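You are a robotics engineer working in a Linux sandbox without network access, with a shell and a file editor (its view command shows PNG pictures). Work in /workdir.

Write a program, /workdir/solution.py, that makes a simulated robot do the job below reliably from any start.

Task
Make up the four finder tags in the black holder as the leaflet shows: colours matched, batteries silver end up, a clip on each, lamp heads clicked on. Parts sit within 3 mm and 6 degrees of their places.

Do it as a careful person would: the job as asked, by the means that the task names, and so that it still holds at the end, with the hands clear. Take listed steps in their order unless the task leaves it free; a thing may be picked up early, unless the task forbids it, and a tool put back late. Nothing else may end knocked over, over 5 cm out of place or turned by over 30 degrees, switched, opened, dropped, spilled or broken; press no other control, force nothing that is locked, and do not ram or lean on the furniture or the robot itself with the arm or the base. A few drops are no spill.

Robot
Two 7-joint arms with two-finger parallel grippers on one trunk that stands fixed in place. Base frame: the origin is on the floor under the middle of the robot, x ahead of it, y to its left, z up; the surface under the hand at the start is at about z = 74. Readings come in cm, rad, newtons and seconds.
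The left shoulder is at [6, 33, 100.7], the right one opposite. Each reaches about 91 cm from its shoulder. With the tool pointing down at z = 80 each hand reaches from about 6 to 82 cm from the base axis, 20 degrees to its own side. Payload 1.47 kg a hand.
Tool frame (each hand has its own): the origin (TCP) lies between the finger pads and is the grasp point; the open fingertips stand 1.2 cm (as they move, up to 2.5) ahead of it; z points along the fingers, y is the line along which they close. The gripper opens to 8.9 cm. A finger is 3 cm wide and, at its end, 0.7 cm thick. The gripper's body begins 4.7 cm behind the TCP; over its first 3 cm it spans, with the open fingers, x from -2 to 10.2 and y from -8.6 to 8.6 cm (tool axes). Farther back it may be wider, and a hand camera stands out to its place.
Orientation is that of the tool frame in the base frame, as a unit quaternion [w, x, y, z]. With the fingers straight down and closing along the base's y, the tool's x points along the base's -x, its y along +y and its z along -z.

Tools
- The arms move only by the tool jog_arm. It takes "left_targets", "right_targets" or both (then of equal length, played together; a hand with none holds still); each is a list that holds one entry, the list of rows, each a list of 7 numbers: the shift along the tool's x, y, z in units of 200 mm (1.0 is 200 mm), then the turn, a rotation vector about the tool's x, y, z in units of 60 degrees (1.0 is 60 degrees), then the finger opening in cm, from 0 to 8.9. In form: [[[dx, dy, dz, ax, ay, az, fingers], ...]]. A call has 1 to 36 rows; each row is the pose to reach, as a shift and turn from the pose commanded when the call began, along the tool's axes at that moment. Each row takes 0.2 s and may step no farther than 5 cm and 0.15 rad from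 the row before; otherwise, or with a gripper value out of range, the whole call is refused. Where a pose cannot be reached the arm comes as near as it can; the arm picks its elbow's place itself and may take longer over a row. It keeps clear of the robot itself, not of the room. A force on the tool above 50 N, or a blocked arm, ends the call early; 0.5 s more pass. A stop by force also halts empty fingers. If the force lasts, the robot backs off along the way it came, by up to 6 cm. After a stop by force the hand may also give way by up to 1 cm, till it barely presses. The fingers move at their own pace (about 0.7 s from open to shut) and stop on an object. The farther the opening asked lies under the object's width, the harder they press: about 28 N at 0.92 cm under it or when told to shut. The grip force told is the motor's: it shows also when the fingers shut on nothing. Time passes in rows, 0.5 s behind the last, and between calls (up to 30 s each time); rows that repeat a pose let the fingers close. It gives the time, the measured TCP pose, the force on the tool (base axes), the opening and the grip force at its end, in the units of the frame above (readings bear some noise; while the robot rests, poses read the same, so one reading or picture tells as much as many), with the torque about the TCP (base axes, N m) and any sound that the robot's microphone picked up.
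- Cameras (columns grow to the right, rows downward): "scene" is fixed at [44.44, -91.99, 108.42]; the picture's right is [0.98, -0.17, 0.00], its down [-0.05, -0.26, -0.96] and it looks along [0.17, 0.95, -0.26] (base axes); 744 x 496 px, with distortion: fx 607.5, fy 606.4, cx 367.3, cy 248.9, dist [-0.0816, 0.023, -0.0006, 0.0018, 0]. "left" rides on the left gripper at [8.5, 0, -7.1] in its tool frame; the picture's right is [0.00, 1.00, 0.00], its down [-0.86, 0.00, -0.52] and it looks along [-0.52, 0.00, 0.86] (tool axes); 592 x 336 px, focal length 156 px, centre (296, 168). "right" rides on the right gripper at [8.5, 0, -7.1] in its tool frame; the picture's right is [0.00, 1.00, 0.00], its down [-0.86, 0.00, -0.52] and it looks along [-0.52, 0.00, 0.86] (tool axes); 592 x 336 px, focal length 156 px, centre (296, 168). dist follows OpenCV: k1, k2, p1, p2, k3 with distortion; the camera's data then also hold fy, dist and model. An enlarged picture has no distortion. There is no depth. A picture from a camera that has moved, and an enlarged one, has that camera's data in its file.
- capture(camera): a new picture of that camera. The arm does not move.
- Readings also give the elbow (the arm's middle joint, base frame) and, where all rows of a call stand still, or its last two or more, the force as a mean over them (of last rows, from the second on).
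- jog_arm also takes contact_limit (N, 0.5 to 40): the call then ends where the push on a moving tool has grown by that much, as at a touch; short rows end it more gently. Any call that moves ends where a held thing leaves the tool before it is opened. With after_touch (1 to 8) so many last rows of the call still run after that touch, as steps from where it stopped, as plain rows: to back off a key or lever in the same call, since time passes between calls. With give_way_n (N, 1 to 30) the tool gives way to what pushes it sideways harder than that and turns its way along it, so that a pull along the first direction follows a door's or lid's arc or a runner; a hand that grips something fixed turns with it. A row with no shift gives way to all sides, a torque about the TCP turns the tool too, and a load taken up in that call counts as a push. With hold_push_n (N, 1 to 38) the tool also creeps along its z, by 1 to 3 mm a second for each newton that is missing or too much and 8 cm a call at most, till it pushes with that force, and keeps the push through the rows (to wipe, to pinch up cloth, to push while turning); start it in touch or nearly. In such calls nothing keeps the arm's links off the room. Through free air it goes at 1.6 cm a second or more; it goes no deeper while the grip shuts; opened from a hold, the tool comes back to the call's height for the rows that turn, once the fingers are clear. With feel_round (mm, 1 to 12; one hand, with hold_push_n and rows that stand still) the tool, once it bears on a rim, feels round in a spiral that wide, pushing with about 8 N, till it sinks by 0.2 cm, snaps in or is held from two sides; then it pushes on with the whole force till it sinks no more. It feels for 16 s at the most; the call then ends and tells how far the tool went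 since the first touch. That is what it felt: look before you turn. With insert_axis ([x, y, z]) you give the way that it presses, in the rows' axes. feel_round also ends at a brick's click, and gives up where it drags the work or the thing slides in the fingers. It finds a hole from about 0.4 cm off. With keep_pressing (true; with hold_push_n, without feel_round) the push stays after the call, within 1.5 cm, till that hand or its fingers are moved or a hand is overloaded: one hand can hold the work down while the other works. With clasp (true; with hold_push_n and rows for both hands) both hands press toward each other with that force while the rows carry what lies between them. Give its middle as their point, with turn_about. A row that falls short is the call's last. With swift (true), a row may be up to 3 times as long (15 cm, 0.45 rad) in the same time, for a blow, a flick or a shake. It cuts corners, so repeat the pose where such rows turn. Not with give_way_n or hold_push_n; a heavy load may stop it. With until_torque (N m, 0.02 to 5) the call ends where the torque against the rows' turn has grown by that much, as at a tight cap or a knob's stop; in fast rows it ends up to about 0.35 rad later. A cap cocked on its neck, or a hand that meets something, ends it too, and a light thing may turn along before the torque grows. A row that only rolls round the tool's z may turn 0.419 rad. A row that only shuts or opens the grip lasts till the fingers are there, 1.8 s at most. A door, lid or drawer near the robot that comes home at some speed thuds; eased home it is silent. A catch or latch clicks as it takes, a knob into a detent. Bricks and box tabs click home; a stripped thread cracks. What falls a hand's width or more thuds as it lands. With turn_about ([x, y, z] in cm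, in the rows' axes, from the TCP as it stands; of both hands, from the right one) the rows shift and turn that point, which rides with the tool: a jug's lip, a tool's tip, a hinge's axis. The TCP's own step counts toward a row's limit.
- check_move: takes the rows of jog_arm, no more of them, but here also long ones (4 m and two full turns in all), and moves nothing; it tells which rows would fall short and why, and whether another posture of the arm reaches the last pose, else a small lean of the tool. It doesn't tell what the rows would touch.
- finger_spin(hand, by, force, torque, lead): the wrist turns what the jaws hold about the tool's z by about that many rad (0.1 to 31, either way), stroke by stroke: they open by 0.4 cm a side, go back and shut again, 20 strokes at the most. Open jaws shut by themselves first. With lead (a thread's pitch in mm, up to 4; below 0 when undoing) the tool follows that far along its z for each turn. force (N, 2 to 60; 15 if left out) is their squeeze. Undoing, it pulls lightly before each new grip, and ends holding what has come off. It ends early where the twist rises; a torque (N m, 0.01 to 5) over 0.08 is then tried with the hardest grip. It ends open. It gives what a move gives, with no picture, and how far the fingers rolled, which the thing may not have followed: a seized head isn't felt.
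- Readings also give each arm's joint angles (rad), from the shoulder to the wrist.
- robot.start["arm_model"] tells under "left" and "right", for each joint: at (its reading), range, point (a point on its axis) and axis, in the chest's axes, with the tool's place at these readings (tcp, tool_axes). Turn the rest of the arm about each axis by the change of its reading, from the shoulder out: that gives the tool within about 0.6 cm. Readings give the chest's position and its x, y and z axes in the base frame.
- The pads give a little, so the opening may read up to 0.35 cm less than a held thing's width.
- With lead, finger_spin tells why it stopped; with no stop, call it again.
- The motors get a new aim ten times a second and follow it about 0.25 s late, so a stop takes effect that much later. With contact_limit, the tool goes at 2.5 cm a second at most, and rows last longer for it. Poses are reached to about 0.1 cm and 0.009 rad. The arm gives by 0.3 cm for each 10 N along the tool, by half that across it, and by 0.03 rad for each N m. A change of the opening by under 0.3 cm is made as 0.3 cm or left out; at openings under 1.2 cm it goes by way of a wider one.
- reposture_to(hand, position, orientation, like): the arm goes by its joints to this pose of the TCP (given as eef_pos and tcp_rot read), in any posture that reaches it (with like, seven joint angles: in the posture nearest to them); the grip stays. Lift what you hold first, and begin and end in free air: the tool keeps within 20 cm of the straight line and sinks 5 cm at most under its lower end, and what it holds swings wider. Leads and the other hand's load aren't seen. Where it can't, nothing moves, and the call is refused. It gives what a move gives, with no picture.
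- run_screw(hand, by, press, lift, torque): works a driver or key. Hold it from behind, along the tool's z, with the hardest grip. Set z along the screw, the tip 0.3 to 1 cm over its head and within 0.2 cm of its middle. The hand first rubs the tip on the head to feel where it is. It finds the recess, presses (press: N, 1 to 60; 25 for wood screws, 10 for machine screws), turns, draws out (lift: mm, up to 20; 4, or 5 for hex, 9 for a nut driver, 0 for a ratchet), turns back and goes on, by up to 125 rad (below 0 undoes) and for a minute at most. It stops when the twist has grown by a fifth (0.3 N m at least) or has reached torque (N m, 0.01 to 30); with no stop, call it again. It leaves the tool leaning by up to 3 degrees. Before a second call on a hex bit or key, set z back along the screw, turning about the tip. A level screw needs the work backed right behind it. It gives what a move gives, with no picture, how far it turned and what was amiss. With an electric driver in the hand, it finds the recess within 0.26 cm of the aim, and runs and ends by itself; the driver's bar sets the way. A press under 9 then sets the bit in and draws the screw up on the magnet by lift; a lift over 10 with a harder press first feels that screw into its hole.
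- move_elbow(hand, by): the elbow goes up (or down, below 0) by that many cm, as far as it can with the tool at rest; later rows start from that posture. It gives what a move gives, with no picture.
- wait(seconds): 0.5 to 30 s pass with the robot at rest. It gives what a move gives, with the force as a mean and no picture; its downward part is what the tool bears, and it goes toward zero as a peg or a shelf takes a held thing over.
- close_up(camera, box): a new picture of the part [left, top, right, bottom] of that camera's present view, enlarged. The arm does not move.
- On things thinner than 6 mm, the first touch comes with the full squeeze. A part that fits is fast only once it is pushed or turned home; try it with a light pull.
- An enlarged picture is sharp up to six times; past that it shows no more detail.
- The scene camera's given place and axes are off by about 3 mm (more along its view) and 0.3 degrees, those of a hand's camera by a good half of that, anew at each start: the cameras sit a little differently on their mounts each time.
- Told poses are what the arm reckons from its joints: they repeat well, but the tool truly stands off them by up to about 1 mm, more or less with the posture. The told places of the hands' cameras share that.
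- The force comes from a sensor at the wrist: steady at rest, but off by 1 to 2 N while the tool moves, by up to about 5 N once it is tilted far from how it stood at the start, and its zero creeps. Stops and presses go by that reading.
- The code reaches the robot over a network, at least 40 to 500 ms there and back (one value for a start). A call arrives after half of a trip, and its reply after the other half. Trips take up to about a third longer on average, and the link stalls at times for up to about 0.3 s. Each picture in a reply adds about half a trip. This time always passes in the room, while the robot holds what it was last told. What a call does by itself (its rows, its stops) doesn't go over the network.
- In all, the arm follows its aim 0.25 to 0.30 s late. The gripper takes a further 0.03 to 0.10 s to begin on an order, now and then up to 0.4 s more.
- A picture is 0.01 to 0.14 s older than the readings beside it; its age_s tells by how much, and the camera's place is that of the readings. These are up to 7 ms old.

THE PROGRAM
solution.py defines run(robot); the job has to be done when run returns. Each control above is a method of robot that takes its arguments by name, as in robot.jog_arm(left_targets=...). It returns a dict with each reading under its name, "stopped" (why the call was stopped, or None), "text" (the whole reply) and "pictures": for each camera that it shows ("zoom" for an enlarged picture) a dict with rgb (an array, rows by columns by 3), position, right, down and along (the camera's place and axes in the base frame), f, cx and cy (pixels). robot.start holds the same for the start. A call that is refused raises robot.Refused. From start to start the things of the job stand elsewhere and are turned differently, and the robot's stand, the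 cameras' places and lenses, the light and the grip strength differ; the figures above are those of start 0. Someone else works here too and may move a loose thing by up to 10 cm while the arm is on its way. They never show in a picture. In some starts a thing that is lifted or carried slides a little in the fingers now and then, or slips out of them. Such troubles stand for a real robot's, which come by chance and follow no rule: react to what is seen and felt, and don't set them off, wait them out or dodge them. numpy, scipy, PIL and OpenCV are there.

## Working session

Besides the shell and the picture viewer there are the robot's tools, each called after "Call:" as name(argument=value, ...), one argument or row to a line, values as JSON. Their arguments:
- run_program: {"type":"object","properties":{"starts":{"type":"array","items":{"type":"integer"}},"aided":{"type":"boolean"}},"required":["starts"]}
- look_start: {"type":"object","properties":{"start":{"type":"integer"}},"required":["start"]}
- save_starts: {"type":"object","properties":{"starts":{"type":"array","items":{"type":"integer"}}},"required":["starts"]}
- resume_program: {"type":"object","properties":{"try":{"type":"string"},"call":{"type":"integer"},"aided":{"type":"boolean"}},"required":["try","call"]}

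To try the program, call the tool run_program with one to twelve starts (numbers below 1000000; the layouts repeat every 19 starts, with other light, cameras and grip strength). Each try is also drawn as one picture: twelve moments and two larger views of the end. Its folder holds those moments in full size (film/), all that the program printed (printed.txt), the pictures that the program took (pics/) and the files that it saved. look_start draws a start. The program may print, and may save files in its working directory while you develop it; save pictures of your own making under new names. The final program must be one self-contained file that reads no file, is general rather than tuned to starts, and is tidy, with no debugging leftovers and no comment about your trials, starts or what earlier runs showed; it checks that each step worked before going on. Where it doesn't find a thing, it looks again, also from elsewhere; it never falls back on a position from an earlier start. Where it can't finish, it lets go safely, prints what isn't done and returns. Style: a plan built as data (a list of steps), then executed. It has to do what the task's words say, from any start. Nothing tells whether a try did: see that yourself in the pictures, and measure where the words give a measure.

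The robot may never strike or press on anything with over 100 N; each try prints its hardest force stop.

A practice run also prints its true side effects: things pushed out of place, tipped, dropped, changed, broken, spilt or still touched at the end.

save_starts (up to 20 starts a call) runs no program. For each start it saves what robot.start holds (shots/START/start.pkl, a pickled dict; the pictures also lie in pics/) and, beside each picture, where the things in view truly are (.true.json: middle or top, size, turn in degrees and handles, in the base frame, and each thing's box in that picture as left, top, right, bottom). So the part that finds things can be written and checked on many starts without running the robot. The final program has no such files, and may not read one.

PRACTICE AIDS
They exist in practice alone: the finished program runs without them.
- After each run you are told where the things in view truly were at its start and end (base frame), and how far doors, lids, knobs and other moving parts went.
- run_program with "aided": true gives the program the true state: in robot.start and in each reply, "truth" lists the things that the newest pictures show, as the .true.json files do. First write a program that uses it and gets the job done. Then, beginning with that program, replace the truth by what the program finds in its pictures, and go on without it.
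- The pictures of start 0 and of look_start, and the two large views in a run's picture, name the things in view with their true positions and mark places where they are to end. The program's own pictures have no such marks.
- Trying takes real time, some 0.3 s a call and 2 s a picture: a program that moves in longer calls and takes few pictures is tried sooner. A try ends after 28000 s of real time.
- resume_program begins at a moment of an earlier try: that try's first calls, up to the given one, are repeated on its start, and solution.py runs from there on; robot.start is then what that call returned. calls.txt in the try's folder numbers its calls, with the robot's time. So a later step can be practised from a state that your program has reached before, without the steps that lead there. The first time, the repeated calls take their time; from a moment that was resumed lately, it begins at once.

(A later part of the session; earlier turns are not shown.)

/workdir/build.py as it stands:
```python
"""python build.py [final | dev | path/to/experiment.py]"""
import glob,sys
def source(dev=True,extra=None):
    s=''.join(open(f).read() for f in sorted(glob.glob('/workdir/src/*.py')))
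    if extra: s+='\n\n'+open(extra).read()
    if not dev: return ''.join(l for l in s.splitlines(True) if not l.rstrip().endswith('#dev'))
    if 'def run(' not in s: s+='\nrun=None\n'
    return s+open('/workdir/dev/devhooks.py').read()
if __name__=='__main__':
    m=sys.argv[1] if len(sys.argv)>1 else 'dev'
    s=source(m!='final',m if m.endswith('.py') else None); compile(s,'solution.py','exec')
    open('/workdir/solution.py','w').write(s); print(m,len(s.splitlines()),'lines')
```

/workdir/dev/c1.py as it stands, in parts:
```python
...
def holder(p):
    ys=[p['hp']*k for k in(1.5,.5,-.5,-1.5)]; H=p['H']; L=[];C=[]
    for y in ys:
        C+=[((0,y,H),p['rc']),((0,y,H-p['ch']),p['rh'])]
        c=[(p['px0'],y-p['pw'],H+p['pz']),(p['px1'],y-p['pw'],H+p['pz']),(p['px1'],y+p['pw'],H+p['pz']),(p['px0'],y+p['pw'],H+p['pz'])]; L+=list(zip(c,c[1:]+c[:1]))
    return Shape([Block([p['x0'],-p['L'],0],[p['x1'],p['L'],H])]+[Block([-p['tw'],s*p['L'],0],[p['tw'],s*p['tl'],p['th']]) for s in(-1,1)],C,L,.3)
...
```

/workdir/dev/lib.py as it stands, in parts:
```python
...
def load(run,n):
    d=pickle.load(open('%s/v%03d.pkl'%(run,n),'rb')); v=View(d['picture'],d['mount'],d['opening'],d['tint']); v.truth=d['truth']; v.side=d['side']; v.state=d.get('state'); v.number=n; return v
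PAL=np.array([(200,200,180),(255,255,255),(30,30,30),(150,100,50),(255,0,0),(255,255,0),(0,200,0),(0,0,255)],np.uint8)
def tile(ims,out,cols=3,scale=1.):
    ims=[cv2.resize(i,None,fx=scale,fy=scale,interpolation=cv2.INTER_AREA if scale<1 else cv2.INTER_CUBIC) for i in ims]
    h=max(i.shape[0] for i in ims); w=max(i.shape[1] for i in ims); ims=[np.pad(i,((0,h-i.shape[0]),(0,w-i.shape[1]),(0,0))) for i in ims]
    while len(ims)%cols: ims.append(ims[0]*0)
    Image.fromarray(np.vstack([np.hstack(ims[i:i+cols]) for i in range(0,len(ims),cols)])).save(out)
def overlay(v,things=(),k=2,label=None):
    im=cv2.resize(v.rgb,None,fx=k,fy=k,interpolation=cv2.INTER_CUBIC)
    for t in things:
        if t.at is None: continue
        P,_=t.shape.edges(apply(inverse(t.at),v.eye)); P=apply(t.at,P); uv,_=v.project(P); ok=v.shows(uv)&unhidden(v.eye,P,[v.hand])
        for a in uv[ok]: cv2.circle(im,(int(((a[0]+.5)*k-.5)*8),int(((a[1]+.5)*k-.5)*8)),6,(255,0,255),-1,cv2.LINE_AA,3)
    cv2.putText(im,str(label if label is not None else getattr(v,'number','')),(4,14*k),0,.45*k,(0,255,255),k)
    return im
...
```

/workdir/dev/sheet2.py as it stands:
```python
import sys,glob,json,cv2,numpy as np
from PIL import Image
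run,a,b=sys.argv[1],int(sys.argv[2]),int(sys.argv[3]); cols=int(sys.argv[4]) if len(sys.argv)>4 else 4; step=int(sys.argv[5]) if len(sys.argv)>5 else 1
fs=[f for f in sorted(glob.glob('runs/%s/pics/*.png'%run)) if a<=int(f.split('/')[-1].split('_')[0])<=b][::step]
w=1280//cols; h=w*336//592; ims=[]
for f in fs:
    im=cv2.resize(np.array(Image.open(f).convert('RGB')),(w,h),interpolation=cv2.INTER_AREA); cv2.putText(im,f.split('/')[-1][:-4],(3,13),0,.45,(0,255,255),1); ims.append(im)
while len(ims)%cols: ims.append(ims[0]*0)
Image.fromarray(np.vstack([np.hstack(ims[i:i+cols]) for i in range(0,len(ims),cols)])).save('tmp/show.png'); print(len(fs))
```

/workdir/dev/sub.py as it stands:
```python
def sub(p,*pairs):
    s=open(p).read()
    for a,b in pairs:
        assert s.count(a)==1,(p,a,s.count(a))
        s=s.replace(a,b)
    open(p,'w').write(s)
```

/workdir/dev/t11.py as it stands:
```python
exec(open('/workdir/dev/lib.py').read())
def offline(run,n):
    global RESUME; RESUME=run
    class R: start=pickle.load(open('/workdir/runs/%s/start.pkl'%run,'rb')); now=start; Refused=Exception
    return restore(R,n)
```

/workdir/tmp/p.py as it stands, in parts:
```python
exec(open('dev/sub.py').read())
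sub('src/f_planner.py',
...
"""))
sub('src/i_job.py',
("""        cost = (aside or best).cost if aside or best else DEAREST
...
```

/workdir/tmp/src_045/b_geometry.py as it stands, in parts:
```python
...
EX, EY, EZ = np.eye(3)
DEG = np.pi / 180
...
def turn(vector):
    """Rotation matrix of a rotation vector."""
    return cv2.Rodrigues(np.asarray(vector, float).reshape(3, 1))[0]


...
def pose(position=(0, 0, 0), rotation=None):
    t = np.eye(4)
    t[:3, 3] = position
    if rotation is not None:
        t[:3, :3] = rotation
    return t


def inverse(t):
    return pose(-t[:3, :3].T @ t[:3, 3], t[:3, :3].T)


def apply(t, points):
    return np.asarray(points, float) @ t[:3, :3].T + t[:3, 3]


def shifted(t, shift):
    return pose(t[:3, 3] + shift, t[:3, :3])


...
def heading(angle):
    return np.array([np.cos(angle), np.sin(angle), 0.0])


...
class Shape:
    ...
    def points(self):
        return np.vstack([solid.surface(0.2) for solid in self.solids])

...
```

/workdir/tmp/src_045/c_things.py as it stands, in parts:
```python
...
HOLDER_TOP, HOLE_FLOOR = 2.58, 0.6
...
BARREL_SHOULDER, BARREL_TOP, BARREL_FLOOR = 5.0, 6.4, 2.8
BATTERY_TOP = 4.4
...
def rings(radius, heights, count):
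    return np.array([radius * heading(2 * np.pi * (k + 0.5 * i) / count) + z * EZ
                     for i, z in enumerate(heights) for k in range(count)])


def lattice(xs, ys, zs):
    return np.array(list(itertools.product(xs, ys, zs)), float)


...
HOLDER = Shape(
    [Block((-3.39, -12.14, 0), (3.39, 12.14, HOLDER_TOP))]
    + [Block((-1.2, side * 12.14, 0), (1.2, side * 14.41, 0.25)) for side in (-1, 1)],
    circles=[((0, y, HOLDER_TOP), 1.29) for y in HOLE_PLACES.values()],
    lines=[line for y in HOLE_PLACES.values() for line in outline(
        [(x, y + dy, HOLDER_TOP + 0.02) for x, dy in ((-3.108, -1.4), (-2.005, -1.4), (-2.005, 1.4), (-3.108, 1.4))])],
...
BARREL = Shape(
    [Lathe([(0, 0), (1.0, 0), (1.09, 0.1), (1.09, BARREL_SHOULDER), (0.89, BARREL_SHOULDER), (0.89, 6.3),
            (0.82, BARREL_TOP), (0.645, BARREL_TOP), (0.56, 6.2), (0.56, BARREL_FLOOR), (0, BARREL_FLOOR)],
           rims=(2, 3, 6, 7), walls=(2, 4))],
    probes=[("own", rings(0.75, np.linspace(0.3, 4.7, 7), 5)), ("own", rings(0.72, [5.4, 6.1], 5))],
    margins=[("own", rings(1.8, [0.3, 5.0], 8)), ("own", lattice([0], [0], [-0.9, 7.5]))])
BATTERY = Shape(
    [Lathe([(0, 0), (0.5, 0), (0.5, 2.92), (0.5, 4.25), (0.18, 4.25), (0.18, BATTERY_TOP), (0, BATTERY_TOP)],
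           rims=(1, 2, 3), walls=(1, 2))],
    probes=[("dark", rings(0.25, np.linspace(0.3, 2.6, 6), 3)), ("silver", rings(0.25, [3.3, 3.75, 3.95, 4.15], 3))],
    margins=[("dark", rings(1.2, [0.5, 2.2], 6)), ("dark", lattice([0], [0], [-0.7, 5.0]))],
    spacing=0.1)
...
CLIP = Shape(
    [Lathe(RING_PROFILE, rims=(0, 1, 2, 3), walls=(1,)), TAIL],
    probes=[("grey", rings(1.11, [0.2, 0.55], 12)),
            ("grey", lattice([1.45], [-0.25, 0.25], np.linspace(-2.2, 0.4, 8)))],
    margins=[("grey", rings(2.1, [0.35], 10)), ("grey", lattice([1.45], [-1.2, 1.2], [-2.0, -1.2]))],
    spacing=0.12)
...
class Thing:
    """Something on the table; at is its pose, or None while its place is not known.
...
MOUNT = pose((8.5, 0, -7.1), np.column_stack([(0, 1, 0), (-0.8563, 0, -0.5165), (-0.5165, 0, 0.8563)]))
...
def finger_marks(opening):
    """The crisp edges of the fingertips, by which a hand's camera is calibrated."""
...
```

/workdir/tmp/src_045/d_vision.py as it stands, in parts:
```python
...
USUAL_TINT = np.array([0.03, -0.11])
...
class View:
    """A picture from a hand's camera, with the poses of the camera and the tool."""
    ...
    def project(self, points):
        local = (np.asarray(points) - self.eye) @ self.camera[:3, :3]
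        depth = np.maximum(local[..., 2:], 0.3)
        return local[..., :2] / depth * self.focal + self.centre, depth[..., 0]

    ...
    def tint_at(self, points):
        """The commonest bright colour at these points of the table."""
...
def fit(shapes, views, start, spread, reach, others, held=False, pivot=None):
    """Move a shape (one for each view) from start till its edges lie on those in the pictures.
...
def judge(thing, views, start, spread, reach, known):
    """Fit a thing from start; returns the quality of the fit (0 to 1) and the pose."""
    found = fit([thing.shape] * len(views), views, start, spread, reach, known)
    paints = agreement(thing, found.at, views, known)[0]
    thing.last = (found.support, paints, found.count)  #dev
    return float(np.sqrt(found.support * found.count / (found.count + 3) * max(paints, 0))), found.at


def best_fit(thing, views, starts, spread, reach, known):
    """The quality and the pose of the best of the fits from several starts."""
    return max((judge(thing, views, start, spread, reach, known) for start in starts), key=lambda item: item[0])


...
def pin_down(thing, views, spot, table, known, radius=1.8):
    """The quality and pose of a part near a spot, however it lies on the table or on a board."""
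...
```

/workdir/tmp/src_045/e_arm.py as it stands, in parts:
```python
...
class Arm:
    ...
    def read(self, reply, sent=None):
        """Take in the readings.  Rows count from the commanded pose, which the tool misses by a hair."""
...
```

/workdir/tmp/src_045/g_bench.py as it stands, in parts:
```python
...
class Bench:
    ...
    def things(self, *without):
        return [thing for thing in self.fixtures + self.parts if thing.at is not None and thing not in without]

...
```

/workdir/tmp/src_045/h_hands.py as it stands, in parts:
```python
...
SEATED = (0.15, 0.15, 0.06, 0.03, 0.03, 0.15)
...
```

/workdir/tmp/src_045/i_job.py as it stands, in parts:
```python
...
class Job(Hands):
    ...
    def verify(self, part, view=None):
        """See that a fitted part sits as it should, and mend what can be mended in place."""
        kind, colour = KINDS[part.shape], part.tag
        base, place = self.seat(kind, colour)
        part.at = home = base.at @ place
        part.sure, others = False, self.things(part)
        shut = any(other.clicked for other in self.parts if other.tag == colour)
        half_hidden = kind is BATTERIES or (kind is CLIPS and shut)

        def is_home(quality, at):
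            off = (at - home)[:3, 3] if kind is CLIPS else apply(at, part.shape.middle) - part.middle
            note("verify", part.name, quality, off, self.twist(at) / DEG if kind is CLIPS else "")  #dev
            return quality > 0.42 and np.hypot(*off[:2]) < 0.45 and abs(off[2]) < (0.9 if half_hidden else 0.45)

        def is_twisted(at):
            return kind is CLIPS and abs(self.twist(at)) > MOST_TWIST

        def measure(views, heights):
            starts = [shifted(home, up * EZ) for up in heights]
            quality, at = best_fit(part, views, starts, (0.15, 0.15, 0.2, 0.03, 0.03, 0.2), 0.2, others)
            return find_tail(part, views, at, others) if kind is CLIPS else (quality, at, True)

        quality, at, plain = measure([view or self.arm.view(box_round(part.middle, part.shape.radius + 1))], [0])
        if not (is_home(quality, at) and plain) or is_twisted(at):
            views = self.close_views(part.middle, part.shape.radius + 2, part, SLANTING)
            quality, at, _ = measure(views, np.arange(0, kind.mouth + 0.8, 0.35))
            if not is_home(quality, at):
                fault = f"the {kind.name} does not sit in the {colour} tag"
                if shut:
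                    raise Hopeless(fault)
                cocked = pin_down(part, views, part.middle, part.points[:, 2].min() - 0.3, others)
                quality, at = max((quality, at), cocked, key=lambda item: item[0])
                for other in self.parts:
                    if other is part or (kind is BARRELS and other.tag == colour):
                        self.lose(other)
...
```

View /workdir/tmp/show.png

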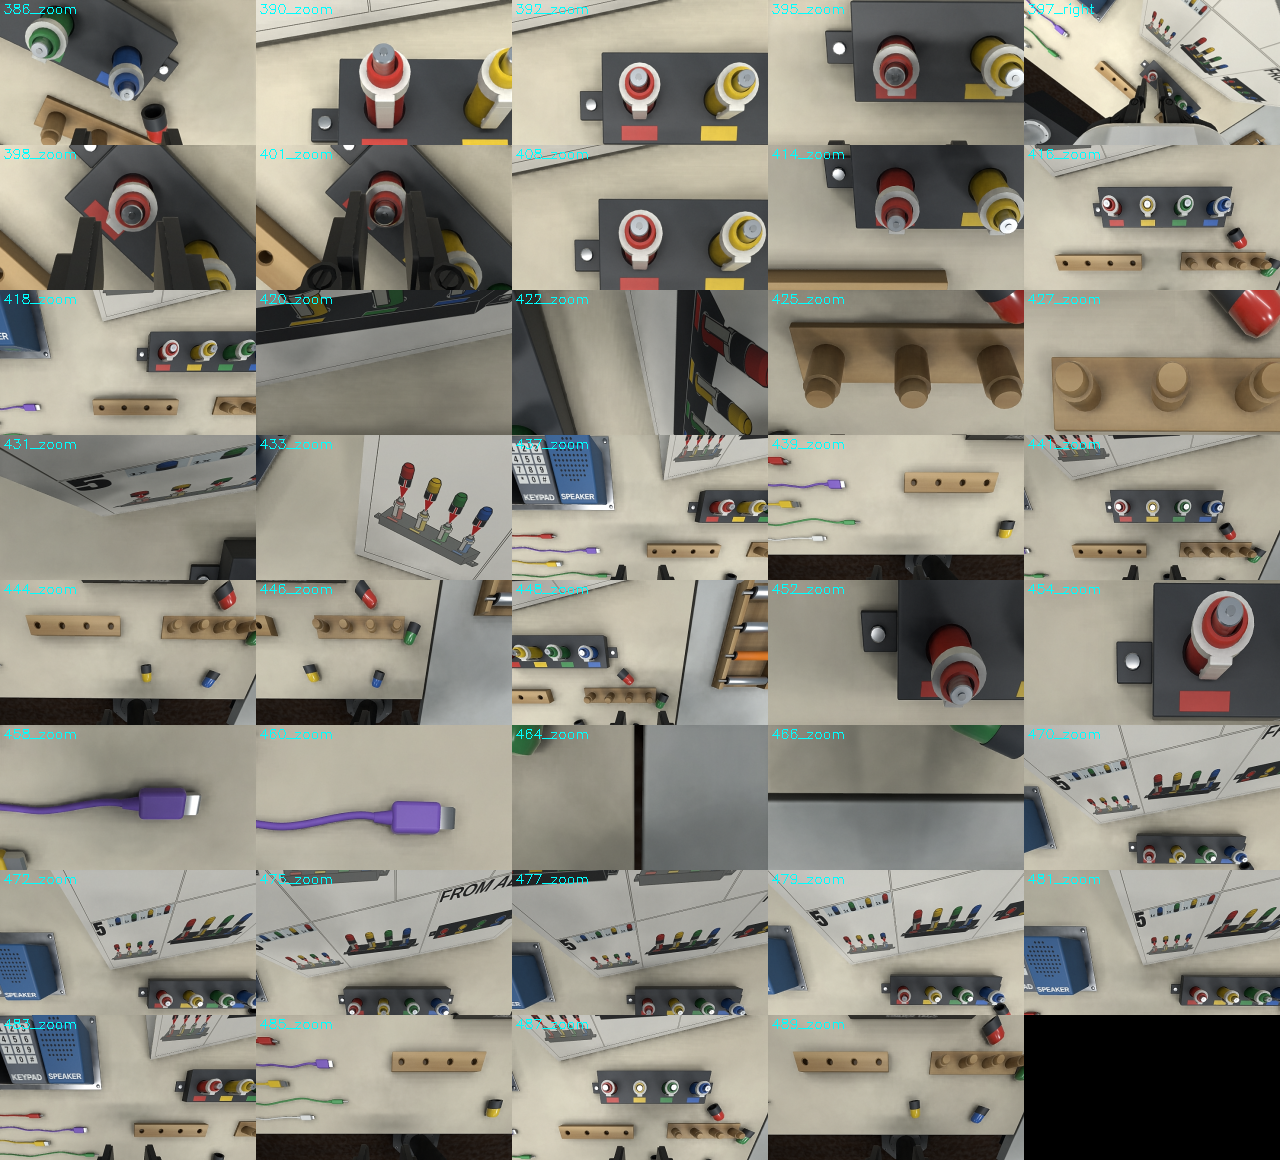

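```bash
cd /workdir; cat > /tmp/a.py <<'E'
import glob,json
for f in sorted(glob.glob('/workdir/runs/045_start184/pics/*.json')):
    n=int(f.split('/')[-1].split('_')[0])
    if n<22 or 275<n<400:
        d=json.load(open(f)); print(f.split('/')[-1][:-5],d['position'],round(d['f']),round(d['cx']),round(d['cy']))
E
python /tmp/a.py | paste - - ; sed -n '/^BATTERY/,/^CLIP/p' src/c_things.py; sed -n '/^class Shape/,/^class Thing/p' src/c_things.py src/b_geometry.py | head -90
```

```text
000_left [39.56, 46.29, 107.97] 156 296 168	000_right [37.8, -1.06, 107.33] 156 296 168
000_scene [23.28, -61.27, 123.0] 551 367 249	008_zoom [50.6, 24.09, 105.49] 847 697 -81
009_zoom [50.6, 24.09, 105.49] 847 -99 -81	011_zoom [50.63, 24.17, 105.47] 926 299 -28
012_left [50.63, 24.17, 105.47] 156 296 168	015_zoom [62.19, 32.18, 103.73] 260 296 280
016_left [62.17, 32.18, 103.74] 156 296 168	019_zoom [46.14, 32.23, 103.85] 259 293 279
021_zoom [62.07, 9.11, 103.84] 259 295 279	276_zoom [70.34, 20.23, 95.61] 488 283 399
278_zoom [66.32, 27.35, 92.01] 703 289 486	280_zoom [54.6, 25.27, 93.31] 742 303 535
285_left [47.96, 32.87, 85.95] 156 296 168	286_zoom [47.97, 32.87, 85.97] 739 296 209
289_zoom [48.23, 32.79, 81.56] 624 297 61	291_zoom [48.23, 32.79, 81.57] 646 298 57
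294_zoom [60.35, 9.02, 98.57] 824 287 -11	295_zoom [60.35, 9.03, 98.57] 936 288 335
299_zoom [65.37, 9.18, 93.72] 822 286 -10	308_zoom [65.46, 9.06, 97.22] 936 294 45
310_zoom [56.81, 9.16, 97.61] 634 292 487	313_zoom [70.29, 14.16, 95.61] 484 281 400
317_zoom [49.93, -0.02, 91.82] 699 290 484	319_zoom [38.22, -2.05, 93.36] 738 304 537
321_left [42.9, 8.58, 88.32] 156 296 168	322_zoom [42.9, 8.58, 88.33] 849 302 172
326_zoom [42.96, 8.63, 83.84] 632 300 52	328_zoom [42.97, 8.63, 83.85] 657 302 49
330_zoom [67.95, 2.83, 98.31] 806 290 25	331_zoom [67.94, 2.83, 98.32] 764 287 -261
334_zoom [62.06, 2.67, 93.68] 806 290 24	339_zoom [62.07, 2.76, 97.13] 936 285 0
342_zoom [57.01, 2.91, 97.56] 632 294 489	344_zoom [70.47, 7.81, 95.59] 571 283 248
346_zoom [43.64, 24.15, 91.96] 701 293 484	348_zoom [35.49, 12.09, 89.65] 662 294 471
355_zoom [50.69, -12.07, 105.55] 847 697 -81	356_zoom [50.69, -12.07, 105.55] 847 -99 -81
358_zoom [50.69, -12.09, 105.56] 926 299 -28	359_right [50.69, -12.09, 105.56] 156 296 168
362_right [30.08, 31.89, 88.47] 156 296 168	363_zoom [30.08, 31.89, 88.49] 751 290 149
366_zoom [30.2, 31.81, 84.02] 573 293 44	368_zoom [30.2, 31.82, 84.04] 595 295 38
370_zoom [57.5, -3.13, 98.8] 834 298 -24	371_zoom [57.48, -3.12, 98.78] 936 301 235
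374_zoom [62.6, -3.19, 94.06] 824 296 -23	380_zoom [62.54, -3.12, 97.76] 936 296 -30
384_zoom [56.88, -3.28, 97.62] 634 300 484	386_zoom [70.4, 1.67, 95.64] 568 293 247
390_zoom [52.14, 15.29, 95.54] 734 302 542	392_zoom [57.03, 15.22, 98.39] 621 296 479
395_zoom [67.07, 15.28, 98.37] 760 301 258	397_right [65.56, 18.71, 98.14] 156 296 168
398_zoom [65.57, 18.7, 98.14] 796 299 99	
BATTERY_TOP = 4.4
RING_HEIGHT = 0.71
HEAD_TOP = 4.25


def rings(radius, heights, count):
    return np.array([radius * heading(2 * np.pi * (k + 0.5 * i) / count) + z * EZ
                     for i, z in enumerate(heights) for k in range(count)])


def lattice(xs, ys, zs):
    return np.array(list(itertools.product(xs, ys, zs)), float)


def outline(corners):
    return list(zip(corners, corners[1:] + corners[:1]))


HOLDER = Shape(
    [Block((-3.39, -12.14, 0), (3.39, 12.14, HOLDER_TOP))]
    + [Block((-1.2, side * 12.14, 0), (1.2, side * 14.41, 0.25)) for side in (-1, 1)],
    circles=[((0, y, HOLDER_TOP), 1.29) for y in HOLE_PLACES.values()],
    lines=[line for y in HOLE_PLACES.values() for line in outline(
        [(x, y + dy, HOLDER_TOP + 0.02) for x, dy in ((-3.108, -1.4), (-2.005, -1.4), (-2.005, 1.4), (-3.108, 1.4))])],
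    probes=[(colour, lattice([-2.55], y + np.linspace(-1, 1, 5), [HOLDER_TOP])) for colour, y in HOLE_PLACES.items()]
    + [("dark", lattice([-1, 2.8], np.linspace(-11.5, 11.5, 8), [HOLDER_TOP]))],
    spacing=0.3)

RACK = Shape(
    [Block((-1.774, -9.78, 0), (1.774, 9.78, RACK_TOP))],
    circles=[((0, y, RACK_TOP), 0.694) for y in ROW_PLACES],
    probes=[("wood", lattice([-1.3, 1.3], np.linspace(-9.4, 9.4, 12), [RACK_TOP])),
            ("dark", lattice([0], ROW_PLACES, [RACK_TOP, RACK_TOP + 0.5]))],
    margins=[("wood", lattice([-2.6, 2.6], np.linspace(-9, 9, 5), [RACK_TOP])),
             ("wood", lattice([-1, 0, 1], [-10.6, 10.6], [RACK_TOP]))],
    spacing=0.3)

PEG_BOARD = Shape(
    [Block((-2.18, -9.78, 0), (2.18, 9.78, PEG_FOOT))]
    + [Lathe([(0, PEG_FOOT), (1.025, PEG_FOOT), (1.025, 3.5), (0.82, 3.5), (0.82, 4.1), (0.65, 4.3), (0, 4.3)],
             rims=(2, 5), walls=(1, 3), at=(0, y, 0)) for y in ROW_PLACES],
    probes=[("wood", lattice([-1.7, 1.7], np.linspace(-9.4, 9.4, 12), [PEG_FOOT])),
            ("wood", lattice([0], ROW_PLACES, [2.0, 3.0, 4.0]))],
    margins=[("wood", lattice([-3.0, 3.0], np.linspace(-9, 9, 5), [PEG_FOOT])),
             ("wood", lattice([-1, 0, 1], [-10.6, 10.6], [PEG_FOOT]))],
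    spacing=0.3)

BARREL = Shape(
    [Lathe([(0, 0), (1.0, 0), (1.09, 0.1), (1.09, BARREL_SHOULDER), (0.89, BARREL_SHOULDER), (0.89, 6.3),
            (0.82, BARREL_TOP), (0.645, BARREL_TOP), (0.56, 6.2), (0.56, BARREL_FLOOR), (0, BARREL_FLOOR)],
           rims=(2, 3, 6, 7), walls=(2, 4))],
    probes=[("own", rings(0.75, np.linspace(0.3, 4.7, 7), 5)), ("own", rings(0.72, [5.4, 6.1], 5))],
    margins=[("own", rings(1.8, [0.3, 5.0], 8)), ("own", lattice([0], [0], [-0.9, 7.5]))])

BATTERY = Shape(
    [Lathe([(0, 0), (0.5, 0), (0.5, 2.92), (0.5, 4.25), (0.18, 4.25), (0.18, BATTERY_TOP), (0, BATTERY_TOP)],
           rims=(1, 2, 3), walls=(1, 2))],
    probes=[("dark", rings(0.25, np.linspace(0.3, 2.6, 6), 3)), ("silver", rings(0.25, [3.3, 3.75, 3.95, 4.15], 3))],
    margins=[("dark", rings(1.2, [0.5, 2.2], 6)), ("dark", lattice([0], [0], [-0.7, 5.0]))],
    spacing=0.1)

RING_PROFILE = [(0.93, 0), (1.3, 0), (1.3, RING_HEIGHT), (0.93, RING_HEIGHT)]
TAIL = Block((1.33, -0.485, RING_HEIGHT - 3.09), (1.58, 0.485, RING_HEIGHT))
TAIL_ALONE = Shape([Lathe(RING_PROFILE), TAIL], spacing=0.12)
CLIP = Shape(
class Shape:
    """Solids, and marks on them: circles (centre, radius) and lines (from, to).

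    probes are (paint, points) inside the shape, margins (paint, points) just outside it.
    """

    def __init__(self, solids, circles=(), lines=(), probes=(), margins=(), spacing=0.15):
        self.solids, self.probes, self.margins, self.spacing = solids, probes, margins, spacing
        self.marks = [circle_samples(np.array(c, float), r, spacing) for c, r in circles]
        self.marks += [line_samples(np.array(a, float), np.array(b, float), spacing) for a, b in lines]

    def points(self):
        return np.vstack([solid.surface(0.2) for solid in self.solids])

    def middle(self):
        return (self.points.min(axis=0) + self.points.max(axis=0)) / 2

    def radius(self):
        return np.linalg.norm(self.points - self.middle, axis=1).max()

    def hit(self, eye, rays):
        return np.min([solid.hit(eye, rays) for solid in self.solids], axis=0)

    def edges(self, eye):
        """Points and directions of the edges that the eye sees, in the shape's frame."""
        pieces = [piece for solid in self.solids for piece in solid.edges(eye, self.spacing)]
        slack = np.concatenate([np.full(len(p), 0.04) for p, _ in pieces]
                               + [np.full(len(p), 0.4) for p, _ in self.marks])
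        points, directions = joined(pieces + self.marks)
        distance = np.linalg.norm(points - eye, axis=1)
        seen = self.hit(eye, (points - eye) / distance[:, None]) > distance - slack
        return points[seen], directions[seen]
```

```bash
cd /workdir; cat > dev/t30.py <<'E'
exec(open('/workdir/dev/t11.py').read())
import json
def pic(run,n):
    f=glob.glob('/workdir/runs/%s/pics/%03d_*.json'%(run,n))[0]; d=json.load(open(f)); d['rgb']=np.array(Image.open(f[:-4]+'png').convert('RGB')); return d
def calib(run,ns,holder):
    views=[View(pic(run,n),MOUNT,o,USUAL_TINT) for n,o in zip(ns,(8.88,8.88,2.4))]
    found=fit([finger_marks(v.opening) for v in views],views,np.eye(4),(0.2,)*3+(0.003,)*3,0.2,None,held=True,pivot=MOUNT[:3,3])
    mount=inverse(found.at)@MOUNT
    tint=View(pic(run,ns[-1]+1),mount,2.4,USUAL_TINT).tint_at(apply(holder,lattice(np.arange(-20,4,0.5),range(-20,21),[0])))
    return mount,tint,found.support
def case184():
    run='045_start184'; H=Thing('holder',HOLDER,at=pose((62.1,6.0,74.0)))
    mount,tint,s=calib(run,(355,356,358),H.at)
    V=[View(pic(run,n),mount,3.4,tint) for n in (390,392,395)]
    B=Thing('red barrel',BARREL,'red',at=pose((62.1,15.3,74+HOLE_FLOOR))); B.tag='red'
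    C=Thing('clip',CLIP,at=B.at@pose(BARREL_SHOULDER*EZ,turn(EZ*np.pi))); C.tag='red'
    B.at=fit([BARREL]*3,V,B.at,SEATED,0.2,[H,C]).at
    C.at=fit([CLIP]*3,V,C.at,SEATED,0.2,[H,B]).at
    A=Thing('battery',BATTERY,at=B.at@pose(BARREL_FLOOR*EZ)); A.tag='red'
    return V,H,B,C,A
E
cat > /tmp/a.py <<'E'
exec(open('/workdir/dev/t30.py').read())
V,H,B,C,A=case184()
print(B.at[:3,3],B.at[:3,2],C.at[:3,3],V[0].tint)
home=A.at; ims=[]
for name,vs in (('one',V[:1]),('two',V[1:]),('b',V[1:2]),('c',V[2:])):
  for up in (np.arange(0,2.6,0.35) if name=='two' else [0]):
    q,at=judge(A,vs,shifted(home,up*EZ),(0.15,0.15,0.2,0.03,0.03,0.2),0.2,[H,B,C])
    print(name,round(up,2),round(q,3),np.round(A.last,2),np.round(apply(at,BATTERY.middle)-A.middle,2))
print(pin_down(A,V[1:],A.middle,A.points[:,2].min()-0.3,[H,B,C]))
for v in V:
    uv=v.project(apply(home,BATTERY_TOP*EZ))[0].astype(int); im=overlay(v,[A],k=3)[max(uv[1]*3-200,0):uv[1]*3+250,uv[0]*3-200:uv[0]*3+200]
    p=cv2.resize(PAL[v.paints],None,fx=3,fy=3,interpolation=cv2.INTER_NEAREST)[max(uv[1]*3-200,0):uv[1]*3+250,uv[0]*3-200:uv[0]*3+200]
    ims.append(np.vstack([im,p]))
tile(ims,'tmp/show.png',cols=3)
E
python /tmp/a.py; grep -h "verify battery" runs/043_*/log.txt runs/03[1-6]_*/log.txt | awk '{print $3}' | sort -n | head -20 | paste -s; grep -h "verify battery" runs/043_*/log.txt runs/03[1-6]_*/log.txt | wc -l
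```

```text
[61.96211626 15.32523827 74.66653735] [0.0216925  0.00297121 0.99976027] [62.15005906 15.34468437 79.66228739] [ 0.03562164 -0.11420846]
one 0 0.712 [ 0.93  0.58 50.5 ] [-0.13  0.06  0.31]
two 0.0 0.625 [ 0.87  0.46 88.05] [ 0.03  0.04 -0.  ]
two 0.35 0.607 [ 0.84  0.45 93.61] [0.02 0.04 0.12]
two 0.7 0.531 [  0.61   0.47 118.52] [0.08 0.04 0.67]
two 1.05 0.517 [  0.55   0.5  122.67] [-0.04  0.07  1.03]
two 1.4 0.536 [  0.57   0.51 130.39] [0.01 0.04 1.39]
two 1.75 0.512 [  0.55   0.48 130.05] [0.02 0.04 1.44]
two 2.1 0.499 [  0.49   0.52 140.7 ] [0.16 0.04 2.04]
two 2.45 0.51 [  0.44   0.61 148.81] [-0.01  0.07  2.56]
b 0 0.65 [ 0.87  0.52 45.54] [ 0.04  0.05 -0.05]
c 0 0.545 [ 0.89  0.36 41.44] [0.03 0.02 0.  ]
(0.0, None)
0.490	0.493	0.510	0.514	0.518	0.522	0.523	0.524	0.529	0.530	0.531	0.532	0.538	0.543	0.551	0.553	0.553	0.555	0.559	0.560
248
```

View /workdir/tmp/show.png

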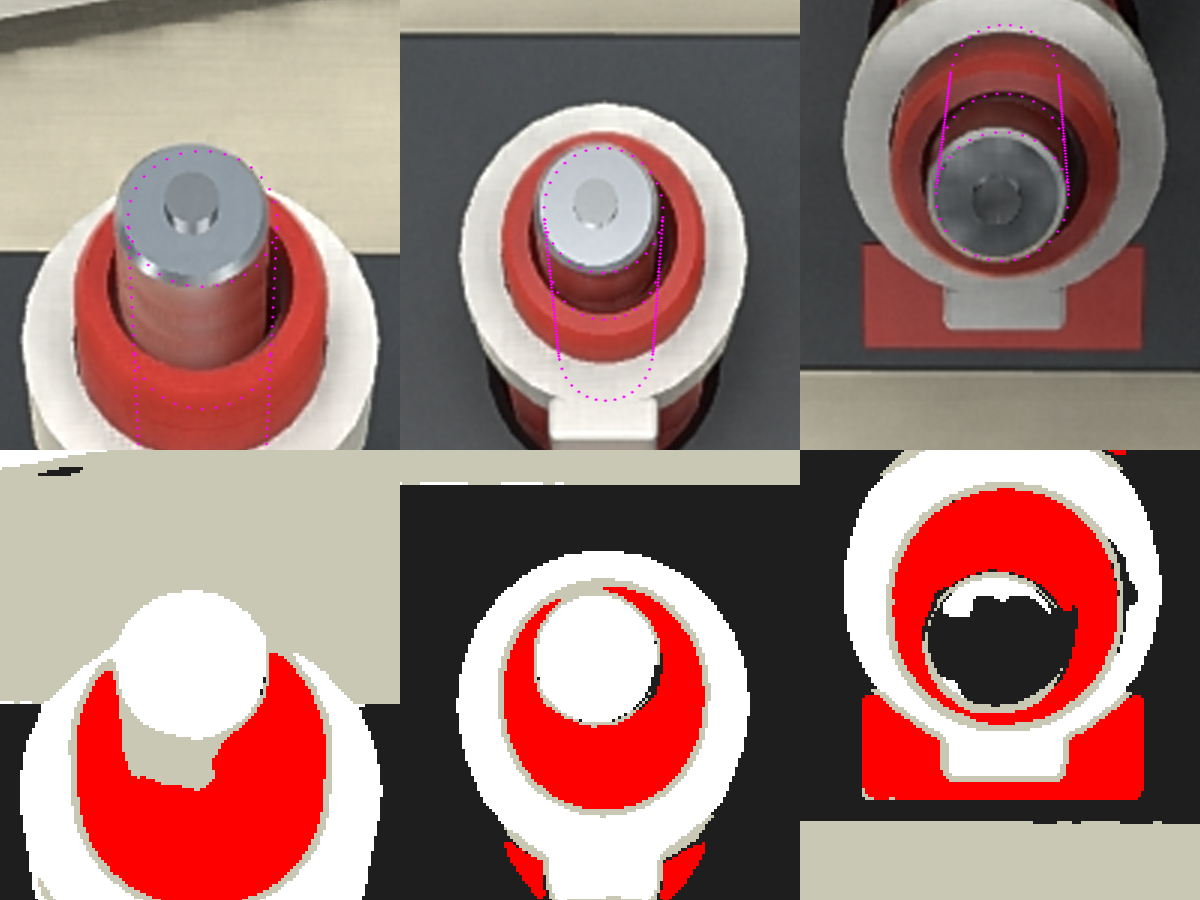

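```bash
cd /workdir; cat > /tmp/a.py <<'E'
exec(open('/workdir/dev/t30.py').read())
import re
rows=[]
for f in glob.glob('runs/04[03]_*/log.txt')+glob.glob('runs/03[1-8]_*/log.txt'):
    for l in open(f):
        m=re.match(r'verify (.*?) (\d\.\d+) \[(.*?)\]',l)
        if m: o=np.array(m[3].split(),float); rows.append((m[1].split()[-1],float(m[2]),np.hypot(*o[:2]),o[2]))
for k in ('barrel','battery','clip','head'):
    a=np.array([r[1:] for r in rows if r[0]==k]); print(k,len(a),'q',np.sort(a[:,0])[:6].round(2),'lat',np.sort(a[:,1])[-8:].round(2),'z',np.sort(np.abs(a[:,2]))[-6:].round(2))
V,H,B,C,A=case184()
B0=B.at.copy(); C0=C.at.copy()
for r in (0.15,0.25,0.35):
  out=[]
  for ang in range(0,360,45):
    d=r*heading(ang*DEG); B.at=shifted(B0,d); C.at=shifted(C0,d); A.at=home=B.at@pose(BARREL_FLOOR*EZ); res=[]
    for vs,hs in ((V[:1],[0]),(V[1:],np.arange(0,2.6,0.35))):
        q,at=best_fit(A,vs,[shifted(home,u*EZ) for u in hs],(0.15,0.15,0.2,0.03,0.03,0.2),0.2,[H,B,C]); off=apply(at,BATTERY.middle)-A.middle
        res.append('%s%.2f/%.2f/%.1f'%('ok' if q>0.42 and np.hypot(*off[:2])<0.45 and abs(off[2])<0.9 else 'NO',q,np.hypot(*off[:2]),off[2]))
    print(r,ang,*res)
E
time python /tmp/a.py
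```

```text
barrel 215 q [0.74 0.76 0.77 0.77 0.77 0.78] lat [0.14 0.14 0.14 0.14 0.15 0.16 0.18 0.18] z [0.16 0.17 0.17 0.18 0.18 0.2 ]
battery 386 q [0.42 0.49 0.49 0.5  0.5  0.51] lat [0.22 0.22 0.22 0.22 0.23 0.24 0.25 0.25] z [0.42 0.42 0.43 0.44 0.45 0.47]
clip 814 q [0.36 0.59 0.63 0.65 0.65 0.66] lat [0.18 0.18 0.18 0.19 0.19 0.19 0.2  0.2 ] z [0.24 0.26 0.26 0.31 0.33 0.46]
head 506 q [0.08 0.27 0.4  0.45 0.45 0.46] lat [0.23 0.23 0.24 0.24 0.25 0.25 0.25 0.28] z [0.29 0.29 0.3  0.31 0.33 0.38]
0.15 0 ok0.74/0.22/0.2 ok0.63/0.12/-0.0
0.15 45 ok0.73/0.20/0.3 ok0.61/0.11/-0.0
0.15 90 ok0.70/0.16/0.3 ok0.66/0.08/0.0
0.15 135 ok0.68/0.08/0.4 ok0.65/0.11/0.1
0.15 180 ok0.68/0.07/0.4 ok0.64/0.16/0.1
0.15 225 NO0.39/0.01/0.0 ok0.61/0.18/0.1
0.15 270 NO0.40/0.03/-0.0 ok0.47/0.04/0.3
0.15 315 ok0.47/0.07/-0.1 ok0.49/0.05/0.5
0.25 0 ok0.68/0.13/-0.0 ok0.52/0.07/0.7
0.25 45 ok0.75/0.25/0.2 ok0.66/0.19/0.0
0.25 90 ok0.61/0.18/0.1 ok0.61/0.15/0.1
0.25 135 ok0.67/0.11/0.4 ok0.62/0.12/0.8
0.25 180 NO0.41/0.10/-0.0 ok0.62/0.10/0.7
0.25 225 NO0.40/0.04/0.1 NO0.50/0.04/1.0
0.25 270 NO0.40/0.13/-0.1 ok0.49/0.11/0.3
0.25 315 NO0.38/0.07/-0.1 ok0.45/0.03/-0.1
0.35 0 ok0.45/0.07/0.1 ok0.53/0.15/0.7
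0.35 45 ok0.67/0.17/-0.2 ok0.47/0.08/0.3
0.35 90 ok0.43/0.06/0.0 ok0.51/0.05/-0.0
0.35 135 NO0.36/0.09/0.1 NO0.48/0.06/1.7
0.35 180 NO0.36/0.09/-0.1 ok0.62/0.19/0.7
0.35 225 NO0.15/0.13/-0.0 ok0.47/0.10/-0.1
0.35 270 NO0.26/0.04/0.0 NO0.43/0.07/2.2
0.35 315 NO0.42/0.04/-0.0 ok0.44/0.10/0.3
real	0m20.128s
user	0m20.037s
sys	0m0.240s
```

```bash
cd /workdir; cat > /tmp/a.py <<'E'
exec(open('/workdir/dev/t30.py').read())
import time
V,H,B,C,A=case184()
B0=B.at.copy(); C0=C.at.copy(); SP=(0.15,0.15,0.2,0.03,0.03,0.2)
ring=[np.zeros(3)]+[0.28*heading(a*DEG) for a in range(0,360,60)]
def tell(q,at):
    off=apply(at,BATTERY.middle)-A.middle
    return '%s%.2f/%.2f/%.1f'%('ok' if q>0.42 and np.hypot(*off[:2])<0.45 and abs(off[2])<0.9 else 'NO',q,np.hypot(*off[:2]),off[2])
hs=np.arange(0,2.6,0.35); vs=V[1:]
for r in (0.25,0.4):
  for ang in range(0,360,45):
    d=r*heading(ang*DEG); B.at=shifted(B0,d); C.at=shifted(C0,d); A.at=home=B.at@pose(BARREL_FLOOR*EZ); res=[]
    t=time.time()
    res.append(tell(*best_fit(A,vs,[shifted(home,u*EZ+s) for u in hs for s in ring],SP,0.2,[H,B,C])))
    t1=time.time()-t
    q,at=best_fit(B,vs,[shifted(B.at,s) for s in ring],SEATED,0.2,[H,A,C]); mv=at@inverse(B.at)
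    res.append('barrel %.2f err %.2f'%(q,np.linalg.norm((apply(at,BARREL_TOP*EZ)-apply(B0,BARREL_TOP*EZ)))))
    B.at=at; C.at=mv@C.at; A.at=home=mv@A.at
    res.append(tell(*best_fit(A,vs,[shifted(home,u*EZ) for u in hs],SP,0.2,[H,B,C])))
    res.append(tell(*best_fit(A,vs,[shifted(home,u*EZ+s) for u in hs for s in ring],SP,0.2,[H,B,C])))
    print(r,ang,*res,round(t1,1))
E
time python /tmp/a.py; python dev/sheet2.py 045_start189 400 520 5
```

```text
0.25 0 ok0.64/0.27/0.1 barrel 0.58 err 0.02 ok0.62/0.03/0.1 NO0.64/0.31/1.3 6.6
0.25 45 ok0.66/0.19/0.0 barrel 0.56 err 0.01 ok0.64/0.07/0.0 NO0.64/0.32/1.4 6.1
0.25 90 ok0.66/0.20/-0.0 barrel 0.48 err 0.19 ok0.58/0.07/-0.2 ok0.63/0.22/0.1 5.9
0.25 135 ok0.65/0.23/0.0 barrel 0.57 err 0.02 ok0.63/0.07/0.0 ok0.64/0.17/0.8 5.8
0.25 180 ok0.65/0.27/0.1 barrel 0.56 err 0.24 ok0.63/0.12/0.7 ok0.64/0.25/0.1 5.7
0.25 225 ok0.64/0.27/0.2 barrel 0.50 err 0.44 NO0.52/0.08/1.4 ok0.61/0.32/0.7 5.8
0.25 270 ok0.68/0.29/-0.0 barrel 0.45 err 0.18 ok0.62/0.14/-0.0 ok0.65/0.21/0.0 3.1
0.25 315 ok0.64/0.29/0.1 barrel 0.52 err 0.01 ok0.61/0.06/0.1 NO0.62/0.25/1.1 4.7
0.4 0 ok0.60/0.37/-0.0 barrel 0.54 err 0.17 ok0.63/0.14/-0.0 ok0.65/0.22/0.0 3.3
0.4 45 ok0.64/0.35/-0.0 barrel 0.48 err 0.19 ok0.62/0.14/0.0 ok0.65/0.21/0.1 2.6
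0.4 90 ok0.68/0.34/0.0 barrel 0.40 err 0.42 NO0.40/0.03/-0.1 ok0.69/0.35/0.2 4.5
0.4 135 ok0.66/0.36/0.1 barrel 0.43 err 0.18 ok0.61/0.02/0.8 ok0.63/0.19/0.0 6.1
0.4 180 ok0.64/0.39/0.1 barrel 0.47 err 0.05 ok0.61/0.04/-0.0 NO0.63/0.34/1.3 5.7
0.4 225 ok0.65/0.42/0.1 barrel 0.42 err 0.18 ok0.61/0.12/0.8 ok0.63/0.23/-0.0 5.9
0.4 270 ok0.51/0.28/0.7 barrel 0.39 err 0.23 ok0.46/0.04/0.7 ok0.63/0.27/0.1 5.7
0.4 315 ok0.64/0.40/-0.0 barrel 0.41 err 0.18 ok0.64/0.16/-0.0 ok0.64/0.33/0.8 5.8
36
real	3m14.105s
user	3m14.025s
sys	0m0.217s
```

View /workdir/tmp/show.png

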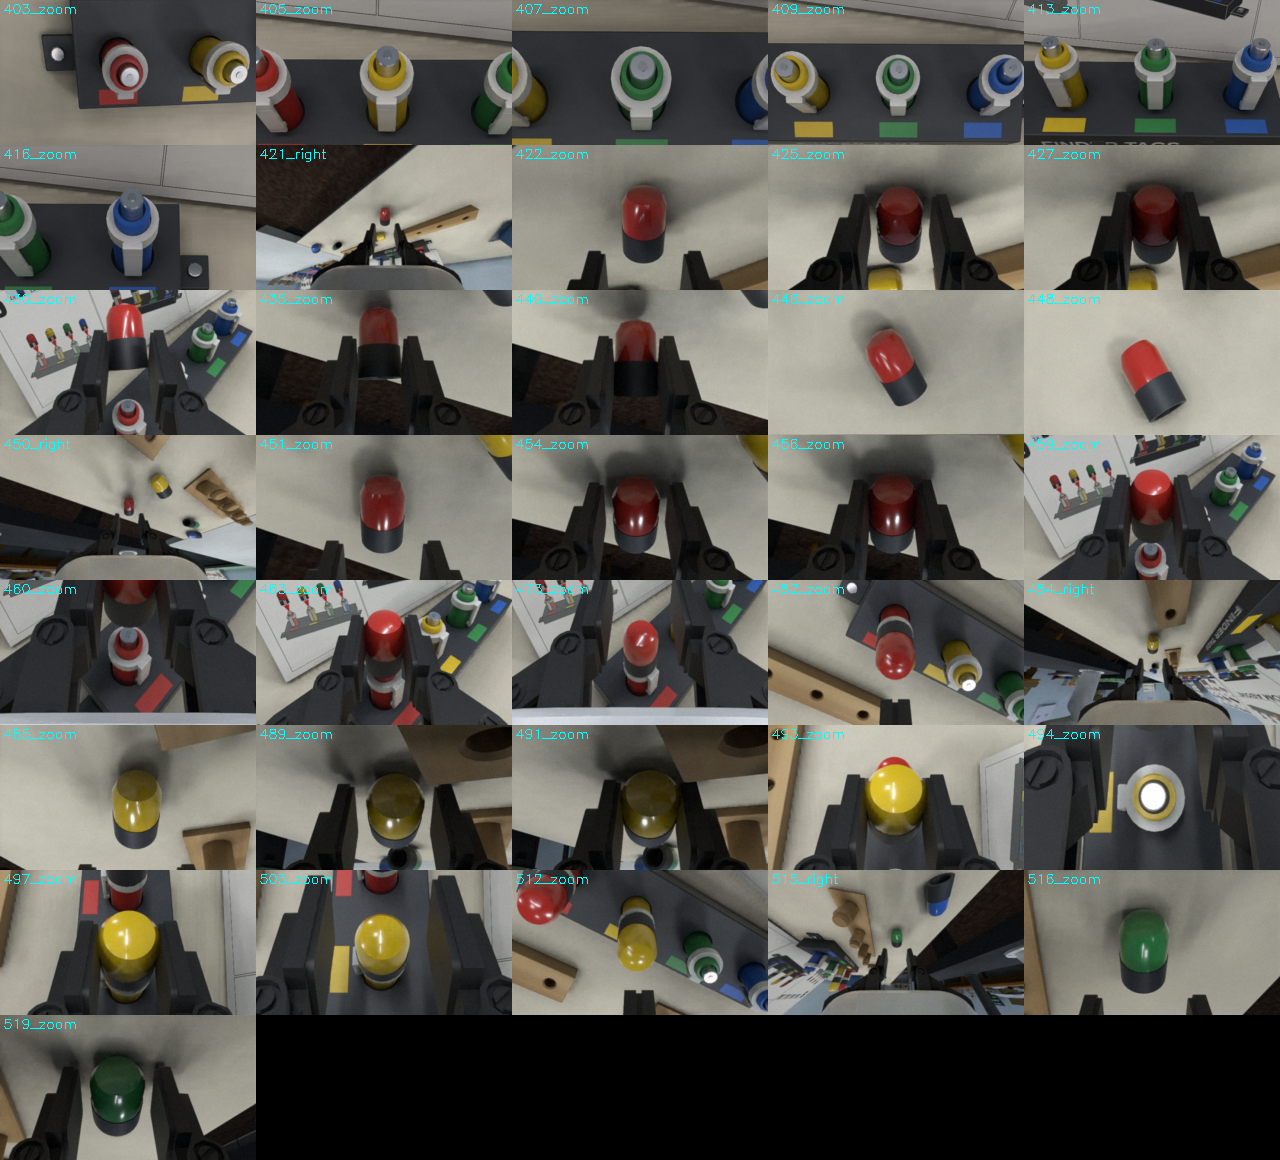

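```bash
cd /workdir; cat > /tmp/e.py <<'E'
exec(open('dev/sub.py').read())
sub('src/i_job.py',
('''        """See that a fitted part sits as it should, and mend what can be mended in place."""
''','''        """See that a fitted part sits as it should, and mend what can be mended in place.

        A part that has been seen in place may since have shifted with its barrel, which has play in its hole.
        """
'''),
('''        part.sure, others = False, self.things(part)
''','''        seen_before, part.sure, others = part.sure, False, self.things(part)
'''),
('''        def measure(views, heights):
            starts = [shifted(home, up * EZ) for up in heights]
''','''        def measure(views, shifts=(0,)):
            starts = [shifted(home, shift) for shift in shifts]
'''),
('''part.shape.radius + 1))], [0])''','''part.shape.radius + 1))])'''),
('''            quality, at, _ = measure(views, np.arange(0, kind.mouth + 0.8, 0.35))
''','''            quality, at, _ = measure(views, np.outer(np.arange(0, kind.mouth + 0.8, 0.35), EZ))
            if seen_before and not is_home(quality, at):
                quality, at, _ = measure(views, rings(0.28, [0], 8))
'''))
E
python /tmp/e.py; cat > /tmp/a.py <<'E'
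exec(open('/workdir/dev/t30.py').read())
V,H,B,C,A=case184()
B0=B.at.copy(); C0=C.at.copy()
j=offline('043_start183',150); j.holder.at=H.at
for p in j.parts: p.at=p.tag=None; p.clicked=False
j.fixtures=j.fixtures[:1]
b=j.parts[0]; a=[p for p in j.parts if p.shape is BATTERY][0]; c=[p for p in j.parts if p.shape is CLIP][0]
j.close_views=lambda *x:V[1:]
note=lambda *x:None
for r in (0.25,0.4):
  out=[]
  for ang in range(0,360,45):
    d=r*heading(ang*DEG); b.at=shifted(B0,d); c.at=shifted(C0,d); a.tag=b.tag=c.tag='red'; a.sure=True; a.at=A.at
    try: j.verify(a,V[0]); out.append(a.sure)
    except Trouble as t: out.append('NO')
  print(r,out)
E
time python /tmp/a.py; python dev/sheet2.py 045_start189 519 545 4
```

```text
0.25 [True, True, True, True, True, True, True, True]
0.4 [True, True, True, True, True, True, True, True]
10
real	0m17.082s
user	0m16.813s
sys	0m0.240s
```

View /workdir/tmp/show.png

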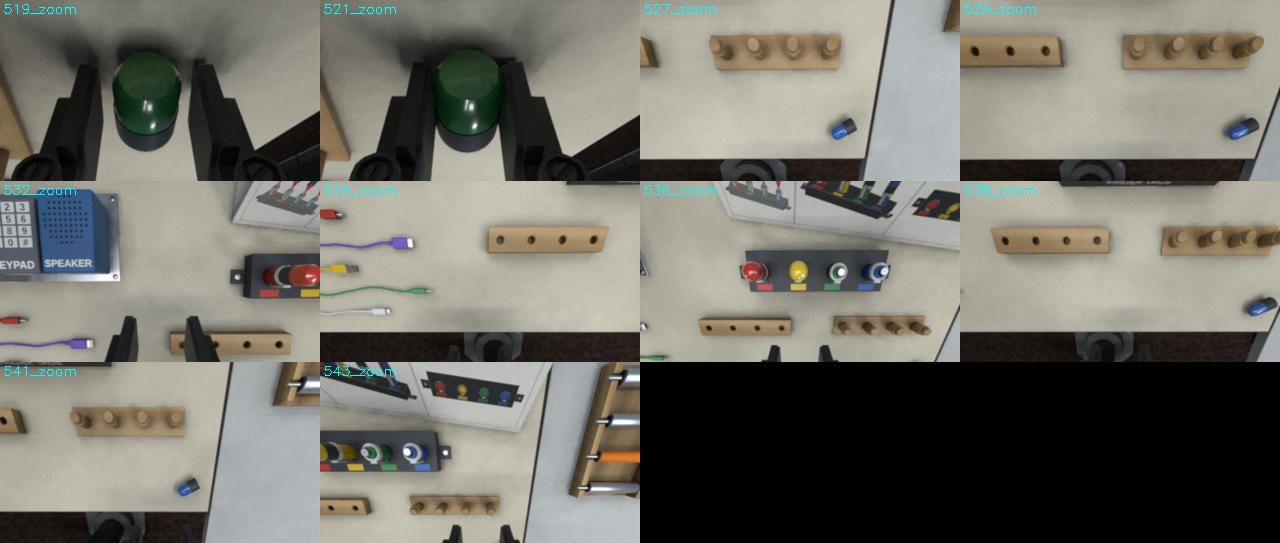

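```bash
cd /workdir; python build.py final; grep -n 'DEV\|note(\|pickle\|open(' solution.py; awk 'length>120' solution.py; cp solution.py tmp/solution_046.py; cp -r src tmp/src_046; diff tmp/solution_045.py solution.py
```

```text
final 2497 lines
2289c2289,2292
<         """See that a fitted part sits as it should, and mend what can be mended in place."""
---
>         """See that a fitted part sits as it should, and mend what can be mended in place.
> 
>         A part that has been seen in place may since have shifted with its barrel, which has play in its hole.
>         """
2293c2296
<         part.sure, others = False, self.things(part)
---
>         seen_before, part.sure, others = part.sure, False, self.things(part)
2304,2305c2307,2308
<         def measure(views, heights):
<             starts = [shifted(home, up * EZ) for up in heights]
---
>         def measure(views, shifts=(0,)):
>             starts = [shifted(home, shift) for shift in shifts]
2309c2312
<         quality, at, plain = measure([view or self.arm.view(box_round(part.middle, part.shape.radius + 1))], [0])
---
>         quality, at, plain = measure([view or self.arm.view(box_round(part.middle, part.shape.radius + 1))])
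2312c2315,2317
<             quality, at, _ = measure(views, np.arange(0, kind.mouth + 0.8, 0.35))
---
>             quality, at, _ = measure(views, np.outer(np.arange(0, kind.mouth + 0.8, 0.35), EZ))
>             if seen_before and not is_home(quality, at):
>                 quality, at, _ = measure(views, rings(0.28, [0], 8))
```

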